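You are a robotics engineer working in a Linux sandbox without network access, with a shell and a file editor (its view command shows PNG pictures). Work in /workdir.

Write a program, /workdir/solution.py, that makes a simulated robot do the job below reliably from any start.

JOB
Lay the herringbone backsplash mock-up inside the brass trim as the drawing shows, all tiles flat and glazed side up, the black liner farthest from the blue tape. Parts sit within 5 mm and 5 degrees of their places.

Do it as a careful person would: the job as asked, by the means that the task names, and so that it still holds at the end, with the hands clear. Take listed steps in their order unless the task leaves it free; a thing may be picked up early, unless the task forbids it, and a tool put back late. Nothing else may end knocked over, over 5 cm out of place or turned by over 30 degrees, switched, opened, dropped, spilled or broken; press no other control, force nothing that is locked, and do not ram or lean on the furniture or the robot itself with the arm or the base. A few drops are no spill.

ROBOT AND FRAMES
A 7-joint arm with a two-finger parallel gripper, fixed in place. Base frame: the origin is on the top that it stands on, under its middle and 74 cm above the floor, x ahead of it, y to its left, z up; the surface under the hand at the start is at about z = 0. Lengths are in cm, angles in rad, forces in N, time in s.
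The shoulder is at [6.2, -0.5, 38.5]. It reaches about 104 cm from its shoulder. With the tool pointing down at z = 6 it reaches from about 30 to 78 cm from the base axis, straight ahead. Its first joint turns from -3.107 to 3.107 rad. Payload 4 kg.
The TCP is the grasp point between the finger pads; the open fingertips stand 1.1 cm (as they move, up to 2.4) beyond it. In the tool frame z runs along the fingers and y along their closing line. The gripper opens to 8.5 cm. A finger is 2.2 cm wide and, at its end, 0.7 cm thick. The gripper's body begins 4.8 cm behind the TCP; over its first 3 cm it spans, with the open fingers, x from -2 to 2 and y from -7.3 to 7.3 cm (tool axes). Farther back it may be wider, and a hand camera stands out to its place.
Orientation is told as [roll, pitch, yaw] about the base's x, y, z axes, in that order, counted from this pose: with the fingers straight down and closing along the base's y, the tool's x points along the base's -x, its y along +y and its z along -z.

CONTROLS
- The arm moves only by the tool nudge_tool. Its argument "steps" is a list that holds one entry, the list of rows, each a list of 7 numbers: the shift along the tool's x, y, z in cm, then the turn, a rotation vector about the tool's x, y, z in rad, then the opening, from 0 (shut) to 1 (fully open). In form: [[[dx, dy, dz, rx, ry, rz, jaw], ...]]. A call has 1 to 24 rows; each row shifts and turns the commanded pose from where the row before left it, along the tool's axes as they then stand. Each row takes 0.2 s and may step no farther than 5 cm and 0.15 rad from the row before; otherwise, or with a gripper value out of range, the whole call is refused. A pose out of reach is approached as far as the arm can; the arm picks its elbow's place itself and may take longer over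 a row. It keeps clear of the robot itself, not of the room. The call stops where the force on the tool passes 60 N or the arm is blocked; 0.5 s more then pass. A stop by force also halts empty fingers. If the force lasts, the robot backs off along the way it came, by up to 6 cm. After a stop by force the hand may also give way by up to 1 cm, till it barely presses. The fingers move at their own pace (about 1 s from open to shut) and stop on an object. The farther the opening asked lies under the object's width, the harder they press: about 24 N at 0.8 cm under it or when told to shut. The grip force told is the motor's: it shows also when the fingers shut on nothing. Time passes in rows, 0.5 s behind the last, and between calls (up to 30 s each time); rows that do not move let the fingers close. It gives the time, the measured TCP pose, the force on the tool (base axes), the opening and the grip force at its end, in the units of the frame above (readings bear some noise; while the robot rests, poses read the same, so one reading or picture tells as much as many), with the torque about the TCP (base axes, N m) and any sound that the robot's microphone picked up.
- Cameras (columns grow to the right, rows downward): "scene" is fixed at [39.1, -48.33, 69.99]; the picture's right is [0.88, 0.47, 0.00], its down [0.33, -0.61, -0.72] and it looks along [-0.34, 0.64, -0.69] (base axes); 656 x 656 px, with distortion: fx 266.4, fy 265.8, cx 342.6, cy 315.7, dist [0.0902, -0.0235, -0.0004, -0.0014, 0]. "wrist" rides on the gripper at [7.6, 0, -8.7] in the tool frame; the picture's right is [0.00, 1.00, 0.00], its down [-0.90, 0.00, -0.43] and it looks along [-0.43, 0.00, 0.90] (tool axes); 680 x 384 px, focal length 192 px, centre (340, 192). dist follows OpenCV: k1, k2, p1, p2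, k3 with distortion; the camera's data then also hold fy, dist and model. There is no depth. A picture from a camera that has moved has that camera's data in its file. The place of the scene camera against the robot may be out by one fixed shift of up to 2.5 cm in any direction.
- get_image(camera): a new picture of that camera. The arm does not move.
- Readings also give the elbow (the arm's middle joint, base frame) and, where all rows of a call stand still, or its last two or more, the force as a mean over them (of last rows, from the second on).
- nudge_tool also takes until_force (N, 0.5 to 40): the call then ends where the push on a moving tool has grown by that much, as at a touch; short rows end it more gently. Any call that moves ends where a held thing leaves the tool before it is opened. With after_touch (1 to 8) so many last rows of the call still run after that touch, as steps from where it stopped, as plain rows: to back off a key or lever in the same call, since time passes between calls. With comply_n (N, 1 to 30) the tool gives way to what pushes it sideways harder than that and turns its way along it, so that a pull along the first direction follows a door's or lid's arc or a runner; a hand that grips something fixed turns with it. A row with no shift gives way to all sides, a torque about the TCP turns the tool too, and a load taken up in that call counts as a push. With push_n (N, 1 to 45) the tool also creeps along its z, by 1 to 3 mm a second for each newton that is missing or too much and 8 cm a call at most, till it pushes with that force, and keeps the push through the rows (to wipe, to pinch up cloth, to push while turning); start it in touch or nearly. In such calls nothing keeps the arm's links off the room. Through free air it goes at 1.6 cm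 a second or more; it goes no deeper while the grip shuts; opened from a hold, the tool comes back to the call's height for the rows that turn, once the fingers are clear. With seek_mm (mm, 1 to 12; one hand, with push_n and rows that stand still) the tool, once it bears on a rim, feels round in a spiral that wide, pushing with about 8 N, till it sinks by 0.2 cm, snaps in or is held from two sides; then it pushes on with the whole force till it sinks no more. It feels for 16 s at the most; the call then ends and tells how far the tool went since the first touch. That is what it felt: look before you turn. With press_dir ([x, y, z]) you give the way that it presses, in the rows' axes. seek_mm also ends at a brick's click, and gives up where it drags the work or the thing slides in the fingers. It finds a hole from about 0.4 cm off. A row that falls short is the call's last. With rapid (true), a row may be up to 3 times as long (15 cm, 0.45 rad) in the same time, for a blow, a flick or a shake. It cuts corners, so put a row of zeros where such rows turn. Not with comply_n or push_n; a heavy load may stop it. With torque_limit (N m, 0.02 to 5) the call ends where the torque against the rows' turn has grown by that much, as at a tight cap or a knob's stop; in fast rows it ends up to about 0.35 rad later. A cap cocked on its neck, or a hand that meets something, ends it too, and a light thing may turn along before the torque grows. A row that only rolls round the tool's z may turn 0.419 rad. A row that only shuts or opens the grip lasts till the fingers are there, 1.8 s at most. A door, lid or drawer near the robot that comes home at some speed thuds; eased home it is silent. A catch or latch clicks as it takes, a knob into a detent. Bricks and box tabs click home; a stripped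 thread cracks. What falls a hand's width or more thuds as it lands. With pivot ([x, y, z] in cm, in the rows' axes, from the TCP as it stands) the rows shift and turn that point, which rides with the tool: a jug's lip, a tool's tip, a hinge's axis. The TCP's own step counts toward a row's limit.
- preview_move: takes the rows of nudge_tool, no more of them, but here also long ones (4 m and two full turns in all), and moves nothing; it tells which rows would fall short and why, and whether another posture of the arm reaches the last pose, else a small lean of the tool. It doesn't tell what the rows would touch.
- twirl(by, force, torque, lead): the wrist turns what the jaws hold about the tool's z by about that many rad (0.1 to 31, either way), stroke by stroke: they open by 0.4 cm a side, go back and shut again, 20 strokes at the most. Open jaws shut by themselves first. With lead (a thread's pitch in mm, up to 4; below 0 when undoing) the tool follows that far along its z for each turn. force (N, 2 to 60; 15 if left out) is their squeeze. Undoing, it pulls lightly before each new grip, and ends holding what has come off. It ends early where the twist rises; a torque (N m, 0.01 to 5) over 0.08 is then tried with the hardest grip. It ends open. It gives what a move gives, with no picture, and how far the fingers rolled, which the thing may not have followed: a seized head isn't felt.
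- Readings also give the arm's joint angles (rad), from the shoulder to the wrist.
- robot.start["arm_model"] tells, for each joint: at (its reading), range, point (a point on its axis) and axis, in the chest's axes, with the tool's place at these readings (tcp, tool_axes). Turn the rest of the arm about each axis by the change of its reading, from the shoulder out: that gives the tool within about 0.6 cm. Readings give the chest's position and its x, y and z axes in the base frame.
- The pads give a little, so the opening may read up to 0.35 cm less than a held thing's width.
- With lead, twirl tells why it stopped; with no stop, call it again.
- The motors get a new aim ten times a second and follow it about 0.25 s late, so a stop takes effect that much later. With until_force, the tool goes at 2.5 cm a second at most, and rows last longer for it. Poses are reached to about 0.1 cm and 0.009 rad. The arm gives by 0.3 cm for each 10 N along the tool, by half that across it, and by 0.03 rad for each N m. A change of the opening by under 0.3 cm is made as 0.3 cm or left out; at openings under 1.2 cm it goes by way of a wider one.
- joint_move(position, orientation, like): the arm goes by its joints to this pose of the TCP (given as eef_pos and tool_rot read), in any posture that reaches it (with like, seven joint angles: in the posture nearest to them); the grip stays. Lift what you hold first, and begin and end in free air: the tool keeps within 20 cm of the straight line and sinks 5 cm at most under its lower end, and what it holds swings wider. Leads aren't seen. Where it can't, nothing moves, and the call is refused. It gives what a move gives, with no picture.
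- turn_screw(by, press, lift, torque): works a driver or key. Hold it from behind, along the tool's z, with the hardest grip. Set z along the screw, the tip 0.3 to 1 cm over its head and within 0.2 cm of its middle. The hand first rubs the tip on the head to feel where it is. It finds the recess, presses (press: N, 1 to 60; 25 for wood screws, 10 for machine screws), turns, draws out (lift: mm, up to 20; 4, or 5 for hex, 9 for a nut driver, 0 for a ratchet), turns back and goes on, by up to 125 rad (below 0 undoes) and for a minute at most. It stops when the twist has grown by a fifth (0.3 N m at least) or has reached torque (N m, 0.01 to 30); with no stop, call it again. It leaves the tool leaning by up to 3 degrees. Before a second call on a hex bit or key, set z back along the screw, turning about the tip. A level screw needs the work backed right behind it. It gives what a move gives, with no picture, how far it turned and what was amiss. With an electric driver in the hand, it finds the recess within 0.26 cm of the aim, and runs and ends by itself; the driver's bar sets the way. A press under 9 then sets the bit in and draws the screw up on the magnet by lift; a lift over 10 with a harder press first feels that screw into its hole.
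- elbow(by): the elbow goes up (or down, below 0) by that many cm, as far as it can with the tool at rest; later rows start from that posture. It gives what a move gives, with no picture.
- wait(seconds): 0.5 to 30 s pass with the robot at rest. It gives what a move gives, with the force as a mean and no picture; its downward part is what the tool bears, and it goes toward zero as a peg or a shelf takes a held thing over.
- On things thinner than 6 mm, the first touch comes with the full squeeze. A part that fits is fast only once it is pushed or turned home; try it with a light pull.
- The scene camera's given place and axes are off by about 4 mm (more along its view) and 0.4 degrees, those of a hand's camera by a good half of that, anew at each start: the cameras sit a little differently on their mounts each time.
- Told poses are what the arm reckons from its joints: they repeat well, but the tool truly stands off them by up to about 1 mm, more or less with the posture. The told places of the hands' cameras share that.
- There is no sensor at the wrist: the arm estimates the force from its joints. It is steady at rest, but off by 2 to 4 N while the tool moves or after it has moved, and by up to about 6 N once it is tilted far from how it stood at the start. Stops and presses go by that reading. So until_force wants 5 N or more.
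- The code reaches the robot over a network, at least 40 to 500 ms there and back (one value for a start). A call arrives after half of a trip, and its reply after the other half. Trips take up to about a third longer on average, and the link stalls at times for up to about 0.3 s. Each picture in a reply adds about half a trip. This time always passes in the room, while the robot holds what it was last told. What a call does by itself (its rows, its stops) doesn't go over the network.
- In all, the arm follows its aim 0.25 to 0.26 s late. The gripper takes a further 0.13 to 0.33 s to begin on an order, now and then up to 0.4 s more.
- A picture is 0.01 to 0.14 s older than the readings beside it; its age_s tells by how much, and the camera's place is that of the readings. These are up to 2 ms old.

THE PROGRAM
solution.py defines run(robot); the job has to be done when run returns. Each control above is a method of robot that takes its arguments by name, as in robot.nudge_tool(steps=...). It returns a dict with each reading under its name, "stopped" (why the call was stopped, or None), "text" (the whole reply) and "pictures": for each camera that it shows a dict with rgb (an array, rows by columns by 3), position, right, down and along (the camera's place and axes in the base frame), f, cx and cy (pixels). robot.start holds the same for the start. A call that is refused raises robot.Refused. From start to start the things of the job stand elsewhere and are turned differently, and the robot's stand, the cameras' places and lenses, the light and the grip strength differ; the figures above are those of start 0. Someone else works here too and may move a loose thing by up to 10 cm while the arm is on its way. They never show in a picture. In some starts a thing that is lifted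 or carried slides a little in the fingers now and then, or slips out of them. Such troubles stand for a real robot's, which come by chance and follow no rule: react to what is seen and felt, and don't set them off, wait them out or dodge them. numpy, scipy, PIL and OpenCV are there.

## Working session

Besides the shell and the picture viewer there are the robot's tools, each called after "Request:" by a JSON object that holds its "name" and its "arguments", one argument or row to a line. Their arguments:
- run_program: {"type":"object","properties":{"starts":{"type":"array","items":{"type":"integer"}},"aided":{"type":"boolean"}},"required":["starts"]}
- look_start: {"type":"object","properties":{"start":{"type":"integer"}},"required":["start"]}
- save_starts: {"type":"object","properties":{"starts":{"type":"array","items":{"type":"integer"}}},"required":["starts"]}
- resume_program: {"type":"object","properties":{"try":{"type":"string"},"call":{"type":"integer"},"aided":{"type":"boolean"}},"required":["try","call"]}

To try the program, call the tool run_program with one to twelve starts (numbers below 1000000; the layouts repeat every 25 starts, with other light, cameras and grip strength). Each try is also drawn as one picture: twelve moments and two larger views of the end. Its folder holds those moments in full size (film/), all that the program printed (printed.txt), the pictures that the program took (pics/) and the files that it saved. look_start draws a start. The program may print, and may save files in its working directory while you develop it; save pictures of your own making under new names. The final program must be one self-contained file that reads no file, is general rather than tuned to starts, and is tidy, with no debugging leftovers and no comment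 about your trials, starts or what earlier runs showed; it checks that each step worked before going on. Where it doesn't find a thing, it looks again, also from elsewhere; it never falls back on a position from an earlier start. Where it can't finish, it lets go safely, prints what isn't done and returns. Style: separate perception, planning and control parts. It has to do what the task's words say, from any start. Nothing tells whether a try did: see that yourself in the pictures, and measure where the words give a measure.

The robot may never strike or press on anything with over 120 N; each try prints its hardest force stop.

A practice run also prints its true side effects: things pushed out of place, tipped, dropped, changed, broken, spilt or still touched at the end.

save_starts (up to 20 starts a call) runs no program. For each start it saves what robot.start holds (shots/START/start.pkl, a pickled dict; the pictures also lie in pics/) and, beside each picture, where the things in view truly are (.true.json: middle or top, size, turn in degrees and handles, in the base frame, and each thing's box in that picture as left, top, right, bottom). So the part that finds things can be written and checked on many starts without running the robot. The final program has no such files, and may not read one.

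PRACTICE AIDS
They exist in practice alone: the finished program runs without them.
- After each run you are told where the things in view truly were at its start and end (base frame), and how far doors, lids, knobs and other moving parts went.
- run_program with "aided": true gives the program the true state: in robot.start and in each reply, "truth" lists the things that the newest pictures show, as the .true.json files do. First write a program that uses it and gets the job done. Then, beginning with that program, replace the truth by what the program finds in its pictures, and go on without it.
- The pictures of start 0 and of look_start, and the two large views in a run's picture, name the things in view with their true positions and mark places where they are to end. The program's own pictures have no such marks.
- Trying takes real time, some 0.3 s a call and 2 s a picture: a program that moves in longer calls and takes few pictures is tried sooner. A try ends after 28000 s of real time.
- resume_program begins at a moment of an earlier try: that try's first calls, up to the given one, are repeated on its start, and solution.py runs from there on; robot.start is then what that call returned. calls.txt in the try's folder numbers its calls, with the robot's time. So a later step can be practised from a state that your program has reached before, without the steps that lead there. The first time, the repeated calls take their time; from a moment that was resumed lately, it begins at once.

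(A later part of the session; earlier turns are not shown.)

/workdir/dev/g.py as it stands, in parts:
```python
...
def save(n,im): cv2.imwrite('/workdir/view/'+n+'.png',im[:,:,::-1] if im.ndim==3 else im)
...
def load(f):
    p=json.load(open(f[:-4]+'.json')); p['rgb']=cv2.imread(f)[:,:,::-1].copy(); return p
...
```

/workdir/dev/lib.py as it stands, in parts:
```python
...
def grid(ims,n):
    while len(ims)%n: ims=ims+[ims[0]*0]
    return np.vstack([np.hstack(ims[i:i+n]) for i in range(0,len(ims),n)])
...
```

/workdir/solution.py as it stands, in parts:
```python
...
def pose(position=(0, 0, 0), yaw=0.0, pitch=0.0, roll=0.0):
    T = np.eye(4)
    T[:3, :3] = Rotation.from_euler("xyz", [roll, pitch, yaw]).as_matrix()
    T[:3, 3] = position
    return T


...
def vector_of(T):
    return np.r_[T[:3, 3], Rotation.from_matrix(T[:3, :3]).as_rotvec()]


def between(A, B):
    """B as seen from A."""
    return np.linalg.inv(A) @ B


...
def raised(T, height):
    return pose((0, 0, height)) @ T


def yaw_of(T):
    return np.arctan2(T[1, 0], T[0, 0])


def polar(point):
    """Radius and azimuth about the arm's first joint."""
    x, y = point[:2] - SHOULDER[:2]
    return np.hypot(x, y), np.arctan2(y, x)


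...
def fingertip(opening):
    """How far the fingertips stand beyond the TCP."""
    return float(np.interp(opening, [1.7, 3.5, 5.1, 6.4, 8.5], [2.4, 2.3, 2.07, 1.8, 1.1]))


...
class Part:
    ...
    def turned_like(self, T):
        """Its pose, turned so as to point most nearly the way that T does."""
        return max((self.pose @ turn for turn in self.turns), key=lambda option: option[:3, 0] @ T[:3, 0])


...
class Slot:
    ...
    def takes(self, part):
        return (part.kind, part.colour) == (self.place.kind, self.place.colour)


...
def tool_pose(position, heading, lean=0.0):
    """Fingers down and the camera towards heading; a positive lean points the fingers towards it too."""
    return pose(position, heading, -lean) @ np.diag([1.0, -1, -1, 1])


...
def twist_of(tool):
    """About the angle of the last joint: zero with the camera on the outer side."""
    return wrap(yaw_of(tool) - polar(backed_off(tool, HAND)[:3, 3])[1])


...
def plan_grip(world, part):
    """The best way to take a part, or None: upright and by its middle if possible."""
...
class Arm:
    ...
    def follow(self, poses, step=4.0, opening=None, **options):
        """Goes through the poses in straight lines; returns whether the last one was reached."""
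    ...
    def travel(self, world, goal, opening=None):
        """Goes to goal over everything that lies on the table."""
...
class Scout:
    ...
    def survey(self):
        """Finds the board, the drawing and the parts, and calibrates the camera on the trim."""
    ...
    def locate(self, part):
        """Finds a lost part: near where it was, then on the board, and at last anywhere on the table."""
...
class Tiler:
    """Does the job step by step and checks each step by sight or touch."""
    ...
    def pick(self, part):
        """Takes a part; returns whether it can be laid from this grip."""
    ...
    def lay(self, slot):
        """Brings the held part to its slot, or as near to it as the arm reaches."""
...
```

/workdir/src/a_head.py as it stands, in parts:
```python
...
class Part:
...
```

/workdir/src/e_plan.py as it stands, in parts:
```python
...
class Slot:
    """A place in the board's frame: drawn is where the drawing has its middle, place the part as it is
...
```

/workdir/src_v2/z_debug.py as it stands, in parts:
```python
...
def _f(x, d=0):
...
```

Request:
{"name": "run_program", "arguments": {
  "starts": [315,322,324,304,307,312]
}}

```text
start 315: the program ran to its end; ended at 2399 s after 1344 calls; force stops 0; side effects: none; picture: runs/022_start315/film.png
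truly, at the start (base frame, cm): long tile middle [11.9, 23.9, 0.6], turned 16.0 degrees; long tile middle [8.8, 45.0, 0.6], turned -167.0 degrees; long tile middle [26.2, 26.1, 0.6], turned 1.0 degrees; long tile middle [29.1, 35.9, 0.6], turned 2.0 degrees; long tile middle [30.9, -18.5, 0.6], turned 2.0 degrees; long tile middle [14.3, -31.9, 0.6], turned -46.0 degrees; long tile middle [50.1, -22.0, 0.6], turned 34.0 degrees; long tile middle [45.2, -37.3, 0.6], turned 66.0 degrees; square tile middle [21.9, 48.9, 0.6], turned 11.0 degrees; square tile middle [33.1, 47.8, 0.6], turned -126.0 degrees; square tile middle [18.1, -48.5, 0.6], turned 162.0 degrees; square tile middle [33.5, -30.0, 0.6], turned 112.0 degrees; pencil liner middle [36.0, 17.9, 1.0], turned 8.0 degrees; tile drawing middle [63.1, 8.4, 13.3], turned -93.0 degrees
truly, at the end (base frame, cm): long tile middle [38.9, -7.7, 1.9], turned 90.0 degrees; long tile middle [33.6, -2.6, 1.9], turned 90.0 degrees; long tile middle [23.3, 7.7, 1.9], turned 90.0 degrees; long tile middle [28.5, 2.6, 1.9], turned 90.0 degrees; long tile middle [31.0, 10.4, 1.9], turned 0.0 degrees; long tile middle [25.9, -5.2, 1.9], turned 0.0 degrees; long tile middle [31.1, -10.3, 1.9], turned 0.0 degrees; long tile middle [36.3, 5.2, 1.9], turned -180.0 degrees; square tile middle [38.8, 10.4, 1.9], turned -90.0 degrees; square tile middle [23.3, -10.3, 1.9], turned 90.0 degrees; square tile middle [38.8, 0.1, 1.9], turned -90.0 degrees; square tile middle [23.3, 0.0, 1.9], turned -90.0 degrees; pencil liner middle [49.0, 12.1, 0.8], turned -78.0 degrees; tile drawing middle [63.2, 8.5, 13.3], turned -92.0 degrees
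Not finished: the grip missed.
Not in place: the black liner part at +0, +10 cm from the board's middle.

start 322: the program ran to its end; ended at 1521 s after 882 calls; force stops 0; side effects: none; picture: runs/022_start322/film.png
truly, at the start (base frame, cm): long tile middle [33.2, 55.8, 0.6], turned 157.0 degrees; long tile middle [3.9, 30.7, 0.6], turned -39.0 degrees; long tile middle [44.8, 21.3, 0.6], turned 4.0 degrees; long tile middle [41.5, 42.3, 0.6], turned 45.0 degrees; long tile middle [17.0, -22.9, 0.6], turned 13.0 degrees; long tile middle [25.5, -33.4, 0.6], turned -12.0 degrees; long tile middle [46.9, -23.1, 0.6], turned -102.0 degrees; long tile middle [42.9, -37.3, 0.6], turned -176.0 degrees; square tile middle [19.0, 31.4, 0.6], turned 167.0 degrees; square tile middle [19.0, 51.8, 0.6], turned -88.0 degrees; square tile middle [29.6, -18.0, 0.6], turned 179.0 degrees; square tile middle [12.1, -45.9, 0.6], turned -131.0 degrees; pencil liner middle [21.5, 18.1, 1.0], turned 16.0 degrees; tile drawing middle [63.5, 4.7, 13.3], turned -85.0 degrees
truly, at the end (base frame, cm): long tile middle [38.8, -7.8, 1.9], turned 90.0 degrees; long tile middle [28.5, 2.6, 1.9], turned -90.0 degrees; long tile middle [23.3, 7.6, 1.9], turned 90.0 degrees; long tile middle [33.7, -2.6, 1.9], turned -90.0 degrees; long tile middle [31.0, 10.5, 1.9], turned 0.0 degrees; long tile middle [36.2, 5.1, 1.9], turned 0.0 degrees; long tile middle [25.9, -5.2, 1.9], turned 0.0 degrees; long tile middle [31.1, -10.4, 1.9], turned -180.0 degrees; square tile middle [23.4, -10.4, 1.9], turned -180.0 degrees; square tile middle [38.8, 10.3, 1.9], turned -180.0 degrees; square tile middle [23.3, -0.1, 1.9], turned -90.0 degrees; square tile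 middle [38.8, 0.0, 1.9], turned -90.0 degrees; pencil liner middle [42.5, 0.1, 2.4], turned -90.0 degrees; tile drawing middle [63.5, 4.7, 13.3], turned -85.0 degrees

start 324: the program ran to its end; ended at 2918 s after 818 calls; force stops 0; side effects: none; picture: runs/022_start324/film.png
truly, at the start (base frame, cm): long tile middle [49.5, 57.1, 0.6], turned -116.0 degrees; long tile middle [18.7, 39.7, 0.6], turned -152.0 degrees; long tile middle [38.6, 30.7, 0.6], turned -162.0 degrees; long tile middle [33.4, 41.0, 0.6], turned -20.0 degrees; long tile middle [15.6, -10.2, 0.6], turned 2.0 degrees; long tile middle [16.7, -28.2, 0.6], turned 135.0 degrees; long tile middle [44.4, -14.4, 0.6], turned 169.0 degrees; long tile middle [28.6, -16.3, 0.6], turned -166.0 degrees; square tile middle [7.5, 54.7, 0.6], turned 60.0 degrees; square tile middle [18.3, 50.6, 0.6], turned 38.0 degrees; square tile middle [31.0, -27.9, 0.6], turned -132.0 degrees; square tile middle [15.6, -42.4, 0.6], turned -56.0 degrees; pencil liner middle [16.8, 28.5, 1.0], turned -167.0 degrees; tile drawing middle [66.2, 18.5, 13.3], turned -93.0 degrees
truly, at the end (base frame, cm): long tile middle [49.5, 57.1, 0.6], turned -116.0 degrees; long tile middle [29.2, 15.9, 1.9], turned -90.0 degrees; long tile middle [6.4, 36.0, 0.6], turned -91.0 degrees; long tile middle [23.4, 17.8, 1.9], turned 90.0 degrees; long tile middle [15.6, -10.2, 0.6], turned 2.0 degrees; long tile middle [16.7, -28.2, 0.6], turned 135.0 degrees; long tile middle [25.9, 4.9, 1.9], turned -180.0 degrees; long tile middle [31.1, -0.3, 1.9], turned -180.0 degrees; square tile middle [7.5, 54.7, 0.6], turned 60.0 degrees; square tile middle [23.3, -0.3, 1.9], turned 90.0 degrees; square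 tile middle [23.3, 10.0, 1.9], turned 0.0 degrees; square tile middle [15.6, -42.4, 0.6], turned -56.0 degrees; pencil liner middle [16.8, 28.5, 1.0], turned -167.0 degrees; tile drawing middle [66.2, 18.5, 13.3], turned -93.0 degrees
Not finished: a part cannot be gripped.
Not in place: the green long part at -3, -3 cm from the board's middle.
Not in place: the green long part at +3, +2 cm from the board's middle.
Not in place: the green long part at +8, +7 cm from the board's middle.
Not in place: the white square part at -0, +7 cm from the board's middle.
Not in place: the white long part at -5, +4 cm from the board's middle.
Not in place: the white long part at -10, -1 cm from the board's middle.
Not in place: the green square part at -10, +7 cm from the board's middle.
Not in place: the black liner part at +0, +10 cm from the board's middle.

start 304: the program ran to its end; ended at 1171 s after 772 calls; force stops 0; side effects: none; picture: runs/022_start304/film.png
truly, at the start (base frame, cm): long tile middle [37.4, 4.1, 0.6], turned -46.0 degrees; long tile middle [28.5, 18.7, 0.6], turned -167.0 degrees; long tile middle [46.5, -5.1, 0.6], turned -51.0 degrees; long tile middle [61.6, -12.1, 0.6], turned -22.0 degrees; long tile middle [-23.3, -41.8, 0.6], turned 24.0 degrees; long tile middle [-2.7, -34.0, 0.6], turned -63.0 degrees; long tile middle [13.3, -47.2, 0.6], turned 100.0 degrees; long tile middle [2.0, -50.2, 0.6], turned 132.0 degrees; square tile middle [53.0, 5.4, 0.6], turned 40.0 degrees; square tile middle [46.4, 24.4, 0.6], turned 155.0 degrees; square tile middle [-10.1, -45.2, 0.6], turned 165.0 degrees; square tile middle [4.8, -65.3, 0.6], turned -176.0 degrees; pencil liner middle [36.4, -10.6, 1.0], turned -42.0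 degrees; tile drawing middle [47.4, -38.4, 13.3], turned -139.0 degrees; filler spreader middle [80.3, -14.1, 0.8], turned -115.0 degrees
truly, at the end (base frame, cm): long tile middle [22.1, -18.4, 1.9], turned -135.0 degrees; long tile middle [22.1, -25.7, 1.9], turned 45.0 degrees; long tile middle [22.0, -11.0, 1.9], turned 45.0 degrees; long tile middle [22.1, -33.1, 1.9], turned -135.0 degrees; long tile middle [14.8, -29.4, 1.9], turned 135.0 degrees; long tile middle [14.8, -22.0, 1.9], turned -45.0 degrees; long tile middle [29.4, -14.6, 1.9], turned 135.0 degrees; long tile middle [29.4, -22.1, 1.9], turned 135.0 degrees; square tile middle [9.3, -23.8, 1.9], turned -135.0 degrees; square tile middle [34.8, -20.2, 1.9], turned 45.0 degrees; square tile middle [16.7, -16.5, 1.9], turned -135.0 degrees; square tile middle [27.5, -27.6, 1.9], turned -135.0 degrees; pencil liner middle [30.1, -30.0, 2.3], turned -135.0 degrees; tile drawing middle [47.4, -38.4, 13.3], turned -139.0 degrees

start 307: the program ran to its end; ended at 1448 s after 880 calls; force stops 0; side effects: none; picture: runs/022_start307/film.png
truly, at the start (base frame, cm): long tile middle [16.5, 36.9, 0.6], turned -173.0 degrees; long tile middle [19.6, 45.8, 0.6], turned 11.0 degrees; long tile middle [33.1, 38.1, 0.6], turned -10.0 degrees; long tile middle [50.4, 46.6, 0.6], turned -67.0 degrees; long tile middle [19.7, -10.4, 0.6], turned -26.0 degrees; long tile middle [43.6, -40.8, 0.6], turned -160.0 degrees; long tile middle [41.8, -23.3, 0.6], turned 141.0 degrees; long tile middle [4.0, -22.2, 0.6], turned -133.0 degrees; square tile middle [20.0, 56.9, 0.6], turned 89.0 degrees; square tile middle [35.0, 56.7, 0.6], turned -97.0 degrees; square tile middle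 [18.7, -29.8, 0.6], turned -12.0 degrees; square tile middle [41.6, -10.6, 0.6], turned 81.0 degrees; pencil liner middle [29.1, 29.1, 1.0], turned 3.0 degrees; tile drawing middle [59.4, 17.2, 13.3], turned -96.0 degrees
truly, at the end (base frame, cm): long tile middle [28.5, 12.6, 1.9], turned -91.0 degrees; long tile middle [33.7, 7.4, 1.9], turned 90.0 degrees; long tile middle [23.3, 17.7, 1.9], turned 90.0 degrees; long tile middle [38.9, 2.2, 1.9], turned -91.0 degrees; long tile middle [36.3, 15.1, 1.9], turned 0.0 degrees; long tile middle [25.9, 4.8, 1.9], turned -180.0 degrees; long tile middle [31.1, -0.3, 1.9], turned -180.0 degrees; long tile middle [31.0, 20.4, 1.9], turned 0.0 degrees; square tile middle [38.9, 20.3, 1.9], turned 0.0 degrees; square tile middle [23.3, -0.4, 1.9], turned -90.0 degrees; square tile middle [38.9, 10.0, 1.9], turned 90.0 degrees; square tile middle [23.3, 9.9, 1.9], turned 90.0 degrees; pencil liner middle [42.3, 10.0, 2.5], turned 90.0 degrees; tile drawing middle [59.4, 17.2, 13.3], turned -96.0 degrees
Not finished: a part has been moved.
Not in place: the black liner part at +0, +10 cm from the board's middle.

start 312: the program ran to its end; ended at 1429 s after 859 calls; force stops 0; side effects: none; picture: runs/022_start312/film.png
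truly, at the start (base frame, cm): long tile middle [30.0, 10.7, 0.6], turned 131.0 degrees; long tile middle [67.8, 0.0, 0.6], turned 63.0 degrees; long tile middle [44.0, 0.5, 0.6], turned -16.0 degrees; long tile middle [46.9, 23.2, 0.6], turned 41.0 degrees; long tile middle [2.1, -29.3, 0.6], turned -55.0 degrees; long tile middle [-6.9, -35.1, 0.6], turned -26.0 degrees; long tile middle [11.3, -43.8, 0.6], turned -136.0 degrees; long tile middle [11.7, -60.0, 0.6], turned -42.0 degrees; square tile middle [34.3, 19.4, 0.6], turned 150.0 degrees; square tile middle [49.7, 13.7, 0.6], turned -97.0 degrees; square tile middle [-13.1, -49.5, 0.6], turned 14.0 degrees; square tile middle [1.6, -48.7, 0.6], turned -104.0 degrees; pencil liner middle [33.3, -7.9, 1.0], turned -36.0 degrees
truly, at the end (base frame, cm): long tile middle [22.1, -18.3, 1.9], turned 45.0 degrees; long tile middle [22.0, -25.8, 1.9], turned -135.0 degrees; long tile middle [22.0, -10.9, 1.9], turned 45.0 degrees; long tile middle [22.1, -33.0, 1.9], turned -135.0 degrees; long tile middle [14.7, -29.4, 1.9], turned -45.0 degrees; long tile middle [14.8, -21.9, 1.9], turned -45.0 degrees; long tile middle [29.3, -14.6, 1.9], turned -45.0 degrees; long tile middle [29.4, -22.1, 1.9], turned -45.0 degrees; square tile middle [9.4, -23.8, 1.9], turned -45.0 degrees; square tile middle [34.7, -20.2, 1.9], turned -135.0 degrees; square tile middle [27.5, -27.6, 1.9], turned 45.0 degrees; square tile middle [16.6, -16.5, 1.9], turned -45.0 degrees; pencil liner middle [30.0, -30.0, 2.3], turned -135.0 degrees; tile drawing middle [38.4, -47.0, 13.3], turned -135.0 degrees
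```

```bash
cd /workdir && cat > dev/short.sh <<'EOF'
#!/bin/bash
# short.sh run [from line] [count]
grep -n -v '^  #\|   fit\|=register\|^>check_load\|^>confirm\|^>refresh\|^=seen\|^>reach_down\|^>look_at\|^>let_go\|^>approach\|^>locate\|^>measure\|^>settle\|^!pick\|^!approach\|^!lay' runs/$1/log.txt | awk -F: -v a=${2:-0} '$1>=a' | cut -c1-150 | head -${3:-60}
EOF
chmod +x dev/short.sh; grep -n FAULT runs/022_*/log.txt | cut -c1-120
```

```text
runs/022_start304/log.txt:153:FAULT drop <12.47 1.09 4.65|-0.0 0.0 68.3>
runs/022_start304/log.txt:945:FAULT ride [0.0, -0.5, 0.0]
runs/022_start304/log.txt:1169:FAULT drop <22.28 17.92 4.62|-0.0 -0.1 65.8>
runs/022_start304/log.txt:1385:FAULT drop <-8.80 7.52 5.24|-0.0 0.1 38.1>
runs/022_start307/log.txt:76:FAULT ride [0.55, 0.0, 0.0]
runs/022_start307/log.txt:550:FAULT drop <-12.45 2.49 4.65|-0.0 -0.0 148.5>
runs/022_start307/log.txt:791:FAULT drop <19.70 6.22 4.69|-0.0 0.1 49.0>
runs/022_start307/log.txt:1238:FAULT ride [0.0, 0.45, 0.0]
runs/022_start312/log.txt:76:FAULT drop <-13.33 -0.57 4.62|0.0 -0.0 162.1>
runs/022_start312/log.txt:261:FAULT drop <9.14 2.15 4.66|0.0 0.0 70.1>
runs/022_start312/log.txt:479:FAULT drop <7.35 7.98 4.62|0.0 -0.0 35.1>
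runs/022_start312/log.txt:660:FAULT ride [-0.4, -0.4, 0.0]
runs/022_start312/log.txt:1028:FAULT drop <-9.94 13.47 4.65|0.0 -0.0 71.3>
runs/022_start312/log.txt:1302:FAULT ride [0.0, -0.5, 0.0]
runs/022_start312/log.txt:1388:FAULT ride [-0.4, -0.4, 0.0]
runs/022_start312/log.txt:1612:FAULT drop <-7.30 7.18 5.23|0.0 -0.0 30.5>
runs/022_start315/log.txt:232:FAULT ride [0.0, -0.5, 0.0]
runs/022_start315/log.txt:395:FAULT ride [0.4, -0.4, 0.0]
runs/022_start315/log.txt:1398:FAULT ride [0.55, 0.0, 0.0]
runs/022_start315/log.txt:1524:FAULT drop <8.00 13.26 4.64|0.0 0.1 44.6>
runs/022_start315/log.txt:2319:FAULT ride [0.55, 0.0, 0.0]
runs/022_start315/log.txt:2407:FAULT drop <-8.77 9.64 5.22|-0.0 0.0 35.9>
runs/022_start322/log.txt:77:FAULT drop <-14.12 6.49 4.60|0.0 -0.1 133.0>
runs/022_start322/log.txt:262:FAULT drop <2.41 -0.58 4.62|0.0 0.0 78.5>
runs/022_start322/log.txt:605:FAULT drop <14.88 9.43 4.61|-0.0 0.1 27.2>
runs/022_start322/log.txt:815:FAULT ride [-0.55, 0.0, 0.0]
runs/022_start322/log.txt:1043:FAULT drop <-2.35 5.26 4.61|0.0 -0.0 89.1>
runs/022_start322/log.txt:1377:FAULT drop <23.55 4.92 4.61|-0.0 0.1 71.6>
runs/022_start322/log.txt:1605:FAULT ride [0.0, -0.5, 0.0]
runs/022_start324/log.txt:324:FAULT ride [0.0, -0.5, 0.0]
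runs/022_start324/log.txt:395:FAULT drop <-9.36 -6.78 4.58|0.0 -0.0 171.1>
```

```bash
cd /workdir && dev/short.sh 022_start324 324 50; echo; dev/short.sh 022_start322 1600 30; echo;  dev/short.sh 022_start307 1235 50
```

```text
324:FAULT ride [0.0, -0.5, 0.0]
345:=measured <-0.53 -3.60 1.20|0.0 0.0 177.0>
346:>shove white-square<28.33 10.57 2.49|0.0 0.0 86.9> [-4.98, -0.54, 0.0] to <27.12 10.02 3.94|0.0 2.9 -0.2> o1.9
365:=measured <-0.11 -8.70 1.20|0.0 0.0 179.8>
366:>fetch slot green-long<-7.70 -8.58 1.20|0.0 0.0 0.0>
367:>pick green-long<38.64 30.79 1.20|0.0 0.0 17.4>
376:=approach green-long<38.47 30.69 1.20|0.0 0.0 17.8> grip<38.47 30.69 2.37|0.0 0.0 17.8> o6.5 True
389:=held <0.04 -0.02 1.23|0.0 0.1 0.1>
390:>lay slot green-long<-7.70 -8.58 1.20|0.0 0.0 0.0>
395:FAULT drop <-9.36 -6.78 4.58|0.0 -0.0 171.1>
399:!fetch Setback('a part slipped out of the fingers')
400:>find_again green-long<25.17 19.41 5.87|0.0 -0.0 81.0>
419:=located True green-long<25.02 19.55 2.98|-3.0 -4.4 77.3>
420:>pick green-long<25.02 19.55 2.98|-3.0 -4.4 77.3>
430:=approach green-long<24.98 19.52 2.98|-3.0 -4.4 77.4> grip<24.94 19.59 4.18|-3.0 -0.1 77.2> o6.5 False
443:=held <-0.13 -0.05 1.19|0.0 4.3 0.1>
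444:>set_aside
452:=held <-0.08 -0.05 1.52|-0.0 3.4 0.1> on board <-26.33 -25.70 1.57|-0.0 0.8 179.5>
457:>inspect
484:=inspected -0.01,-0.13 -0.03,-0.00 -0.06,-0.06 -0.14,-0.12
485:>fetch slot green-long<-7.70 -8.58 1.20|0.0 0.0 0.0>
486:>pick green-long<33.29 41.09 1.20|0.0 0.0 160.3>
495:=approach green-long<33.40 41.10 1.20|0.0 0.0 159.9> grip<33.40 41.10 2.37|0.0 0.0 -20.1> o6.5 True
508:=held <-0.06 -0.02 1.16|-0.0 -0.0 0.0>
509:>lay slot green-long<-7.70 -8.58 1.20|0.0 0.0 0.0>
518:=held <-0.06 -0.02 1.16|-0.0 -0.0 0.0> on board <-8.41 -8.26 3.23|0.1 -0.0 179.9>
524:=held <-0.06 -0.02 1.16|-0.0 -0.0 0.0> on board <-8.29 -8.16 2.06|0.0 -0.0 179.8>
542:=measured <-7.79 -8.65 1.20|0.0 0.0 179.8>
543:>fetch slot green-long<-2.55 -3.42 1.20|0.0 0.0 0.0>
544:>pick green-long<18.75 39.82 1.20|0.0 0.0 28.1>
552:=approach green-long<18.62 39.74 1.20|0.0 0.0 28.0> grip<18.62 39.74 2.37|0.0 0.0 28.0> o6.5 True
565:=held <0.01 -0.01 1.18|0.0 0.0 0.2>
566:>lay slot green-long<-2.55 -3.42 1.20|0.0 0.0 0.0>
570:!fetch Setback('a part slipped out of the fingers')
571:>find_again green-long<29.16 15.77 5.65|-0.2 -0.2 83.1>
591:=located True green-long<29.11 15.96 2.49|0.0 0.0 89.3>
592:>pick green-long<29.11 15.96 2.49|0.0 0.0 89.3>
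613:=located True green-long<29.12 15.93 2.49|0.0 0.0 89.3>
633:=located True green-long<29.11 15.97 2.49|0.0 0.0 89.4>
653:=located True green-long<29.13 15.96 2.49|0.0 0.0 89.4>
673:=located True green-long<29.11 15.92 2.49|0.0 0.0 89.4>
676:>pick green-long<29.11 15.92 2.49|0.0 0.0 89.4>
697:=located True green-long<29.11 15.97 2.49|0.0 0.0 89.4>
717:=located True green-long<29.11 15.97 2.49|0.0 0.0 89.4>
737:=located True green-long<29.10 15.95 2.49|0.0 0.0 89.4>
757:=located True green-long<29.12 15.94 2.49|0.0 0.0 89.3>
760:>pick green-long<29.12 15.94 2.49|0.0 0.0 89.3>
781:=located True green-long<29.10 15.95 2.49|0.0 0.0 89.4>
801:=located True green-long<29.11 15.94 2.49|0.0 0.0 89.4>
821:=located True green-long<29.11 15.94 2.49|0.0 0.0 89.4>

1603:=held <-2.57 0.02 1.24|-0.0 -0.1 0.0>
1604:>lay slot black-liner<0.00 10.32 2.00|0.0 0.0 0.0>
1605:FAULT ride [0.0, -0.5, 0.0]
1624:=measured <-0.08 10.24 2.25|2.0 -3.9 0.3>
1625:>shove black-liner<42.20 0.08 3.55|2.0 -3.9 -89.6> [-0.0, 0.12, 0.0] to <42.23 -13.85 5.09|0.0 0.0 -89.9> o0.0
1643:=measured <-0.07 10.31 2.22|4.8 -3.2 1.2>
1644:>shove black-liner<42.27 0.07 3.51|4.8 -3.2 -88.6> [-0.0, 0.12, 0.0] to <42.30 -13.86 4.91|0.0 0.0 -89.9> o0.0
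1662:=measured <-0.23 10.27 2.26|7.0 -3.9 1.6>
1663:>shove black-liner<42.23 0.23 3.55|7.0 -3.9 -88.3> [-0.0, 0.12, 0.0] to <42.26 -13.70 5.15|0.0 0.0 -89.9> o0.0
1681:=measured <-0.24 10.26 2.32|9.6 -3.9 1.7>
1682:>shove black-liner<42.22 0.24 3.61|9.6 -3.9 -88.2> [-0.0, 0.12, 0.0] to <42.25 -13.69 5.26|0.0 0.0 -89.9> o0.0
1700:=measured <-0.42 10.22 2.26|12.3 -4.1 1.6>
1701:!settle Setback('a part does not go home')
1702:>pick black-liner<42.18 0.42 3.56|12.3 -4.1 -88.3>
1712:=approach black-liner<42.30 0.09 3.61|12.2 -4.3 -87.0> grip<42.21 -4.79 5.54|12.2 -4.3 -87.0> o3.0 False
1725:>find_again black-liner<42.75 0.11 3.70|12.3 -4.0 -88.6>
1744:=located True black-liner<45.25 1.18 1.86|-8.9 0.2 90.2>
1745:>inspect
1788:=inspected 0.07,-0.21 0.12,-0.16 -0.15,-0.14 -0.03,-0.11 0.12,-0.10 0.17,-0.12 0.03,-0.10 0.04,-0.08 0.08,-0.06 0.12,-0.07 0.06,-0.05 0.11,-0.03 
1800:=measured <-1.18 13.41 0.52|-8.9 -0.2 179.9>
1801:>shove black-liner<45.37 1.18 1.82|-8.9 -0.2 90.1> [-0.35, -1.18, 0.0] to <44.99 14.05 3.89|0.0 0.0 90.1> o0.0
1819:=measured <-0.02 13.39 0.47|-10.0 -0.3 180.0>
1820:>inspect
1863:=inspected 0.07,-0.20 0.12,-0.16 -0.15,-0.15 -0.03,-0.11 0.12,-0.10 0.17,-0.11 0.03,-0.10 0.03,-0.08 0.09,-0.07 0.12,-0.07 0.06,-0.05 0.12,-0.04 
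1875:=measured <0.05 13.39 0.49|-9.5 -0.1 180.0>
1876:>leave
1878:cpu 93.93

1236:=held <-2.47 0.03 1.18|0.0 0.1 0.0>
1237:>lay slot black-liner<0.00 10.32 2.00|0.0 0.0 0.0>
1238:FAULT ride [0.0, 0.45, 0.0]
1258:!measure Setback('a part is not where it was put')
1259:!settle Setback('a part is not where it was put')
1260:>find_again black-liner<42.51 10.17 3.27|0.0 0.0 89.8>
1279:=located True black-liner<44.99 9.99 3.55|7.6 0.1 89.9>
1280:>inspect
1323:=inspected 0.07,-0.17 0.06,-0.06 0.01,-0.07 -0.03,-0.12 -0.14,-0.17 -0.08,-0.05 -0.14,0.04! 0.10,0.06 0.01,0.08 -0.07,0.10 -0.15,-0.08 -0.09,0.04
1336:=measured <2.60 1.76 1.20|0.0 0.0 -180.0>
1348:=measured <0.48 13.06 2.22|8.6 -0.6 179.8>
1349:>shove black-liner<45.00 9.51 3.49|8.6 -0.6 89.7> [-0.0, -0.12, 0.0] to <45.04 23.44 4.37|0.0 0.0 89.9> o0.0
1367:=measured <0.84 13.17 2.29|11.2 -1.4 179.7>
1368:>shove black-liner<45.12 9.15 3.56|11.2 -1.4 89.5> [-0.0, -0.12, 0.0] to <45.15 23.08 4.66|0.0 0.0 89.9> o0.0
1387:=measured <1.04 13.17 2.28|12.0 -1.7 179.6>
1388:>shove black-liner<45.11 8.95 3.55|12.0 -1.7 89.5> [-0.0, -0.12, 0.0] to <45.15 22.88 4.75|0.0 0.0 89.9> o0.0
1407:=measured <1.02 13.28 2.35|14.5 -1.4 179.7>
1408:>shove black-liner<45.23 8.97 3.61|14.5 -1.4 89.6> [-0.0, -0.12, 0.0] to <45.26 22.90 4.80|0.0 0.0 89.9> o0.0
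1427:=measured <0.92 13.38 2.38|17.5 -0.5 -179.9>
1428:>inspect
1471:=inspected 0.07,-0.17 0.06,-0.08 0.01,-0.08 -0.02,-0.13 -0.14,-0.17 -0.09,-0.06 0.00,0.04! 0.11,0.04 0.01,0.05 -0.06,0.07 -0.15,-0.11 -0.10,0.02 
1484:=measured <2.60 1.77 1.20|0.0 0.0 -179.9>
1496:=measured <1.06 13.38 2.57|18.1 -1.6 -179.8>
1497:>shove black-liner<45.32 8.93 3.84|18.1 -1.6 90.1> [-0.0, -0.12, 0.0] to <45.35 22.86 5.15|0.0 0.0 89.9> o0.0
1515:=measured <0.81 13.45 2.42|21.9 -1.2 -180.0>
1516:>shove black-liner<45.40 9.18 3.68|21.9 -1.2 89.9> [0.12, -0.0, 0.0] to <43.62 9.18 4.55|0.0 0.0 -0.1> o6.0
1522:!reach_down Setback('the fingers met something')
1523:!shove Setback('the fingers met something')
1524:!settle Setback('the fingers met something')
1525:>find_again black-liner<45.40 9.18 3.68|21.9 -1.2 89.9>
1560:=located True black-liner<45.28 11.04 4.59|5.5 1.5 89.8>
1561:>pick black-liner<45.28 11.04 4.59|5.5 1.5 89.8>
1571:!confirm Setback('a part has been moved')
1574:>find_again black-liner<45.28 11.04 4.59|5.5 1.5 89.8>
1593:=located True black-liner<45.96 10.04 4.65|-4.4 0.5 89.9>
1594:>inspect
1636:=inspected 0.06,-0.19 0.06,-0.10 0.01,-0.12 -0.03,-0.17 -0.14,-0.18 -0.08,-0.09 -0.00,0.05! 0.10,0.01 0.01,0.01 -0.06,0.00 -0.14,-0.13 -0.09,-0.0
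1649:=measured <2.56 1.72 1.20|0.0 0.0 -180.0>
1650:>fetch slot black-liner<0.00 10.32 2.00|0.0 0.0 0.0>
1651:>pick black-liner<45.96 10.04 4.65|-4.4 0.5 89.9>
1661:!confirm Setback('a part has been moved')
1664:!fetch Setback('a part has been moved')
1665:>find_again black-liner<45.96 10.04 4.65|-4.4 0.5 89.9>
1684:=located True black-liner<46.00 10.42 4.56|-4.2 0.6 89.9>
1685:>inspect
1727:=inspected 0.05,-0.18 0.06,-0.10 0.01,-0.11 -0.03,-0.16 -0.13,-0.18 -0.08,-0.08 -0.04,-0.00! 0.09,0.02 0.01,0.02 -0.06,0.01 -0.15,-0.13 -0.09,-0.
1740:=measured <2.59 1.67 1.20|0.0 0.0 -179.9>
1741:>fetch slot black-liner<0.00 10.32 2.00|0.0 0.0 0.0>
1742:>pick black-liner<46.00 10.42 4.56|-4.2 0.6 89.9>
1752:!confirm Setback('a part has been moved')
```

```bash
cd /workdir && cat > src/z_exp.py <<'EOF'


def _exp(self):
    self.world = world = self.scout.survey()
    arm, scout = self.arm, self.scout
    def drag(part, move, turn, opening, force, quarter=0):
        scout.locate(part); before = part.pose.copy()
        opts = [tool_pose(part.pose[:3, 3] + (0, 0, fingertip(opening)), yaw_of(part.pose) + q * np.pi / 2) for q in (quarter, quarter + 2)]
        tool = min(opts, key=lambda t: abs(twist_of(t)))
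        arm.travel(world, raised(tool, 1), opening)
        arm.follow([raised(tool, -0.05)], step=0.3)
        goal = pose(before[:3, :3] @ move) @ arm.aim @ pose(yaw=-turn)
        rows = [[0, 0, 0, 0, 0, 0, arm.jaw]] * 3 + [[*map(float, vector_of(between(arm.aim, goal)) / 8), arm.jaw]] * 8
        arm.reading = arm.robot.nudge_tool(steps=[rows], push_n=force)
        arm.aim = arm.measured
        print('F', arm.reading['force'], arm.reading['stopped'], 'z', round(arm.aim[2, 3] - tool[2, 3], 2))
        arm.follow([raised(arm.aim, 4)])
        part.pose = pose(before[:3, :3] @ move) @ part.pose
        scout.locate(part)
        print(part.kind, move, turn, opening, force, '->', _f(between(before, part.turned_like(before))))
    tiles = sorted([p for p in world.parts if p.kind == 'long'], key=lambda p: abs(polar(p.pose[:3, 3])[0] - 45))
    drag(tiles[0], np.array([0, 2., 0]), 0, 3, 8, 1)
    drag(tiles[0], np.array([2., 0, 0]), 0, 3, 5, 1)
    drag(tiles[0], np.array([0, -2., 0]), 0.3, 6, 12, 1)
    slot = world.slots[5]
    part = next(p for p in world.parts if slot.takes(p) and plan_grip(world, p) and plan_grip(world, p).final)
    self.pick(part); self.lay(slot)
    drag(part, np.array([0, 2., 0]), 0, 2, 8, 1)
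    drag(part, np.array([2., 0, 0]), 0.3, 2, 8, 1)
Tiler.run = _exp
EOF
cat > dev/mk.py <<'EOF'
import glob,sys
F=sorted(glob.glob('/workdir/src/[a-y]_*.py'))+([] if 'final' in sys.argv else ['/workdir/src/z_%s.py'%a for a in sys.argv[1:]]+['/workdir/src/z_debug.py'])
s=''.join(open(f).read() for f in F);compile(s,'solution.py','exec');open('/workdir/solution.py','w').write(s);print(len(s.splitlines()),'lines')
EOF
python3 dev/mk.py exp
```

```text
1676 lines
```

Request:
{"name": "run_program", "arguments": {
  "starts": [304]
}}

```text
start 304: the program ran to its end; ended at 239 s after 139 calls; force stops 0; side effects: none; picture: runs/023_start304/film.png
truly, at the start (base frame, cm): long tile middle [37.4, 4.1, 0.6], turned -46.0 degrees; long tile middle [28.5, 18.7, 0.6], turned -167.0 degrees; long tile middle [46.5, -5.1, 0.6], turned -51.0 degrees; long tile middle [61.6, -12.1, 0.6], turned -22.0 degrees; long tile middle [-23.3, -41.8, 0.6], turned 24.0 degrees; long tile middle [-2.7, -34.0, 0.6], turned -63.0 degrees; long tile middle [13.3, -47.2, 0.6], turned 100.0 degrees; long tile middle [2.0, -50.2, 0.6], turned 132.0 degrees; square tile middle [53.0, 5.4, 0.6], turned 40.0 degrees; square tile middle [46.4, 24.4, 0.6], turned 155.0 degrees; square tile middle [-10.1, -45.2, 0.6], turned 165.0 degrees; square tile middle [4.8, -65.3, 0.6], turned -176.0 degrees; pencil liner middle [36.4, -10.6, 1.0], turned -42.0 degrees; tile drawing middle [47.4, -38.4, 13.3], turned -139.0 degrees; filler spreader middle [80.3, -14.1, 0.8], turned -115.0 degrees
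truly, at the end (base frame, cm): long tile middle [37.4, 4.1, 0.6], turned -46.0 degrees; long tile middle [28.5, 18.7, 0.6], turned -167.0 degrees; long tile middle [46.5, -5.1, 0.6], turned -51.0 degrees; long tile middle [61.6, -12.1, 0.6], turned -22.0 degrees; long tile middle [-23.3, -41.8, 0.6], turned 24.0 degrees; long tile middle [-2.7, -34.0, 0.6], turned -63.0 degrees; long tile middle [12.7, -46.0, 0.6], turned 106.0 degrees; long tile middle [2.0, -50.2, 0.6], turned 132.0 degrees; square tile middle [10.6, -25.3, 1.9], turned -135.0 degrees; square tile middle [46.4, 24.4, 0.6], turned 155.0 degrees; square tile middle [-10.1, -45.2, 0.6], turned 165.0 degrees; square tile middle [4.8, -65.3, 0.6], turned -176.0 degrees; pencil liner middle [36.4, -10.6, 1.0], turned -42.0 degrees; tile drawing middle [47.4, -38.4, 13.3], turned -139.0 degrees
F [4.4, 2.7, 8.1] None z 0.02
long [0. 2. 0.] 0 3 8 -> <-0.14 1.71 0.00|0.0 0.0 -0.6>
F [1.4, -2.0, 4.4] None z 0.01
long [2. 0. 0.] 0 3 5 -> <1.43 -0.00 0.00|0.0 0.0 -0.3>
F [-2.2, 1.5, 12.4] None z -0.08
long [ 0. -2.  0.] 0.3 6 12 -> <0.17 -1.27 0.00|0.0 0.0 7.1>
F [4.6, 4.5, 10.1] None z 0.03
square [0. 2. 0.] 0 2 8 -> <0.03 0.33 0.00|0.0 0.0 -0.3>
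F [4.0, -1.4, 8.9] None z -0.0
square [2. 0. 0.] 0.3 2 8 -> <0.12 -0.05 0.00|0.0 0.0 0.2>
```

```bash
cd /workdir && python3 - <<'EOF'
s=open('src/z_exp.py').read()
i=s.index("    drag(tiles[0], np.array([0, 2., 0])")
s=s[:i]+'''    slot = Slot(Part('long', tiles[0].colour, pose((0, 3, 1.2))), np.zeros(2))
    part = next(p for p in world.parts if slot.takes(p) and plan_grip(world, p) and plan_grip(world, p).final)
    self.pick(part); self.lay(slot)
    drag(part, np.array([0, 2., 0]), 0, 3, 8, 1)
    drag(part, np.array([2., 0, 0]), 0, 3, 5, 1)
    drag(part, np.array([0, -2., 0]), 0, 0, 12, 1)
    drag(part, np.array([0, 2., 0]), 0, 6, 8, 1)
    drag(part, np.array([0, 0., 0]), 0.5, 6, 8, 1)
    drag(part, np.array([0, -2., 0]), 0, 2, 8, 0)
Tiler.run = _exp
'''
open('src/z_exp.py','w').write(s)
EOF
python3 dev/mk.py exp
```

```text
1677 lines
```

Request:
{"name": "run_program", "arguments": {
  "starts": [304]
}}

```text
start 304: the program ran to its end; ended at 272 s after 154 calls; force stops 0; side effects: none; picture: runs/024_start304/film.png
truly, at the start (base frame, cm): long tile middle [37.4, 4.1, 0.6], turned -46.0 degrees; long tile middle [28.5, 18.7, 0.6], turned -167.0 degrees; long tile middle [46.5, -5.1, 0.6], turned -51.0 degrees; long tile middle [61.6, -12.1, 0.6], turned -22.0 degrees; long tile middle [-23.3, -41.8, 0.6], turned 24.0 degrees; long tile middle [-2.7, -34.0, 0.6], turned -63.0 degrees; long tile middle [13.3, -47.2, 0.6], turned 100.0 degrees; long tile middle [2.0, -50.2, 0.6], turned 132.0 degrees; square tile middle [53.0, 5.4, 0.6], turned 40.0 degrees; square tile middle [46.4, 24.4, 0.6], turned 155.0 degrees; square tile middle [-10.1, -45.2, 0.6], turned 165.0 degrees; square tile middle [4.8, -65.3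, 0.6], turned -176.0 degrees; pencil liner middle [36.4, -10.6, 1.0], turned -42.0 degrees; tile drawing middle [47.4, -38.4, 13.3], turned -139.0 degrees; filler spreader middle [80.3, -14.1, 0.8], turned -115.0 degrees
truly, at the end (base frame, cm): long tile middle [37.4, 4.1, 0.6], turned -46.0 degrees; long tile middle [28.5, 18.7, 0.6], turned -167.0 degrees; long tile middle [46.5, -5.1, 0.6], turned -51.0 degrees; long tile middle [61.6, -12.1, 0.6], turned -22.0 degrees; long tile middle [-23.3, -41.8, 0.6], turned 24.0 degrees; long tile middle [-2.7, -34.0, 0.6], turned -63.0 degrees; long tile middle [26.0, -23.7, 1.9], turned 46.0 degrees; long tile middle [2.0, -50.2, 0.6], turned 132.0 degrees; square tile middle [53.0, 5.4, 0.6], turned 40.0 degrees; square tile middle [46.4, 24.4, 0.6], turned 155.0 degrees; square tile middle [-10.1, -45.2, 0.6], turned 165.0 degrees; square tile middle [4.8, -65.3, 0.6], turned -176.0 degrees; pencil liner middle [36.4, -10.6, 1.0], turned -42.0 degrees; tile drawing middle [47.4, -38.4, 13.3], turned -139.0 degrees
F [3.0, -0.2, 5.7] None z 0.0
long [0. 2. 0.] 0 3 8 -> <-0.04 1.81 0.00|0.0 0.0 0.1>
F [-1.9, 0.4, 4.2] None z -0.02
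long [2. 0. 0.] 0 3 5 -> <1.72 0.06 0.00|0.0 0.0 0.2>
F [-0.6, 0.9, 11.8] None z -0.02
long [ 0. -2.  0.] 0 0 12 -> <-0.02 -2.12 0.00|0.0 0.0 -0.1>
F [0.5, 0.8, 7.7] None z -0.04
long [0. 2. 0.] 0 6 8 -> <-0.01 1.86 0.00|0.0 0.0 -0.1>
F [1.0, 1.0, 7.0] None z -0.03
long [0. 0. 0.] 0.5 6 8 -> <0.10 -0.02 0.00|0.0 0.0 0.0>
F [-0.2, 0.8, 6.2] None z 0.02
long [ 0. -2.  0.] 0 2 8 -> <-0.02 -1.51 0.00|0.0 0.0 0.4>
```

```bash
cd /workdir && sed -n '1604,1626p' runs/022_start322/log.txt | cut -c1-140; sed -n '1238,1280p' runs/022_start307/log.txt | grep -v 'joint\|nudge' | cut -c1-140; cat dev/t22.py
```

```text
>lay slot black-liner<0.00 10.32 2.00|0.0 0.0 0.0>
FAULT ride [0.0, -0.5, 0.0]
  #758 nudge t1255 4 [30.18, 25.29, 7.95] F [-1.0, -1.0, -2.0] o 1.64 j 0.0 -0.1 0.2 -0.4  
  #759 joint t1259  [41.82, -2.57, 7.96] F [-1.0, 1.0, -2.0] o 1.64 j -0.0 0.0 0.2 -1.5  
  #760 nudge t1260 2 [41.81, -2.57, 6.73] F [-1.0, -0.0, -0.0] o 1.64 j 0.0 -0.0 0.2 -1.5  
  #761 nudge t1262 5 [41.89, -2.57, 5.71] F [-2.0, -2.0, 4.0] o 1.64 j 0.0 -0.0 0.2 -1.5  
>let_go
  #762 nudge t1265 1 [41.93, -2.54, 5.72] F [-0.0, 0.0, 1.0] o 2.50 j 0.0 -0.0 0.2 -1.5  
  #763 nudge t1266 3 [41.8, -2.53, 11.54] F [-1.0, -0.0, -0.0] o 2.50 j 0.0 -0.0 0.3 -1.5  
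>settle slot black-liner<0.00 10.32 2.00|0.0 0.0 0.0>
>measure black-liner<42.28 -0.00 3.29|0.0 0.0 -89.9>
  #764 nudge t1269 2 [41.8, -2.53, 11.5] F [-1.0, -0.0, -0.0] o 8.46 j 0.0 -0.0 0.3 -1.5  
  #765 joint t1274  [41.24, 0.03, 11.48] F [-2.0, -0.0, -2.0] o 8.46 j -0.0 0.0 0.3 -0.0  
  #766 pic 207
=register <-0.00 -0.15 0.00|0.0 0.0 -0.0>
  #767 nudge t1275 2 [41.24, 0.02, 11.49] F [-2.0, -0.0, -2.0] o 8.46 j -0.0 0.0 0.3 -0.0  
  #768 joint t1277  [32.22, 6.96, 11.5] F [-1.0, -1.0, 1.0] o 8.46 j 0.0 -0.0 0.1 -0.2  
  #769 pic 208
=register <0.02 -0.02 0.00|0.0 0.0 -0.1>
   fit <-0.08 -0.08 0.25|2.0 -3.9 0.3> 0.59
=measured <-0.08 10.24 2.25|2.0 -3.9 0.3>
>shove black-liner<42.20 0.08 3.55|2.0 -3.9 -89.6> [-0.0, 0.12, 0.0] to <42.23 -13.85 5.09|0.0 0.0 -89.9> o0.0
  #770 nudge t1280 2 [32.24, 6.98, 11.49] F [-1.0, -1.0, 1.0] o 0.00 j 0.0 -0.0 0.1 -0.2  
FAULT ride [0.0, 0.45, 0.0]
>let_go
>settle slot black-liner<0.00 10.32 2.00|0.0 0.0 0.0>
>measure black-liner<42.27 10.00 3.27|0.0 0.0 89.9>
  #603 pic 166
=register <-0.04 -0.11 0.00|0.0 0.0 -0.1>
  #606 pic 167
=register <-0.06 -0.01 0.00|0.0 0.0 0.0>
   fit <0.13 -0.27 0.23|-0.5 0.4 -0.3> 0.50
   fit <0.04 0.02 0.00|0.0 0.0 0.2> 0.29
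!measure Setback('a part is not where it was put')
!settle Setback('a part is not where it was put')
>find_again black-liner<42.51 10.17 3.27|0.0 0.0 89.8>
>locate black-liner<42.51 10.17 3.27|0.0 0.0 89.8>
  #609 pic 168
  #612 pic 169
   fit <0.12 -0.07 0.28|7.2 0.0 -0.1> 0.39
   fit <0.12 -0.21 -0.31|6.9 0.1 -0.1> 0.38
   fit <0.45 0.24 -0.92|-1.5 -3.1 0.7> 0.14
   fit <0.07 0.32 -0.74|-5.9 5.1 -1.2> 0.25
   fit <-0.67 0.06 0.82|7.5 0.4 -0.1> 0.20
   fit <-0.28 0.07 0.87|7.4 0.1 -0.1> 0.29
   fit <-0.05 -0.07 0.24|6.1 4.4 -1.2> 0.26
   fit <0.30 -0.07 0.30|7.2 0.1 -0.2> 0.28
   fit <-0.13 -0.14 -0.26|2.1 1.6 -0.5> 0.45
   fit <1.04 0.12 -1.32|0.0 -0.0 -0.0> 0.19
   fit <-0.03 -0.27 -0.66|5.5 -1.5 0.4> 0.39
=located True black-liner<44.99 9.99 3.55|7.6 0.1 89.9>
>inspect
from lib import *
C=pickle.load(open('meas.pkl','rb'));ims=[]
for a in sys.argv[1:]:
    r,n=a.split('/');c=next(c for c in C if c['run'].endswith(r) and c['ns'][0]==int(n))
    i=c['info'];w=World.__new__(World);w.board=i['board'];w.parts=[Part(*p) for p in i['parts']];w.slots=[]
    s=Scout(None);s.world=w
    vs=[s.on_board(View(load(f),8.5,i['mount'],i['screens'])) for f in c['files']]
    p=min(w.parts,key=lambda p:np.linalg.norm(p.pose[:3,3]-c['pos']));p0=p.at(p.pose.copy());s.fit(vs,p)
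    for v in vs:
        S=3;h=55;im=cv2.resize(v.rgb,None,fx=S,fy=S,interpolation=cv2.INTER_CUBIC).clip(0,255).astype(np.uint8)
        for q,col in ((p0,(0,0,255)),(p,(255,0,0))):
            eye=local(q.pose,v.camera[:3,3])
            for e in ((liner_edges if q.kind=="liner" else tile_edges)(q,eye,w.without(p).parts)):
                for u in v.project(apply(q.pose,e.points)): cv2.circle(im,tuple(((u+.5)*S-.5).round().astype(int).tolist()),1,col,-1)
        im=cv2.copyMakeBorder(im,h*S,h*S,h*S,h*S,0);x,y=(v.project(p.pose[None,:3,3])[0]*S).astype(int);ims.append(im[y:y+2*h*S,x:x+2*h*S])
save('a',grid(ims,4))
```

```bash
cd /workdir/dev && cat > pv.py <<'EOF'
# pv.py run:pic ... : show pictures (cropped to the upper part, 2 per row)
from lib import *
ims=[]
for a in sys.argv[1:]:
    r,n=a.split(':');f=sorted(glob.glob(f'/workdir/runs/{r}/pics/*_wrist.png'))[int(n)]
    im=load(f)['rgb'];cv2.putText(im,a[-8:],(5,15),0,.5,(255,255,0),1);ims.append(im[:300])
save('a',grid(ims,2))
EOF
python3 pv.py 022_start322:207 022_start322:208 022_start307:166 022_start307:167 022_start307:168 022_start307:169
```

```text
(no output)
```

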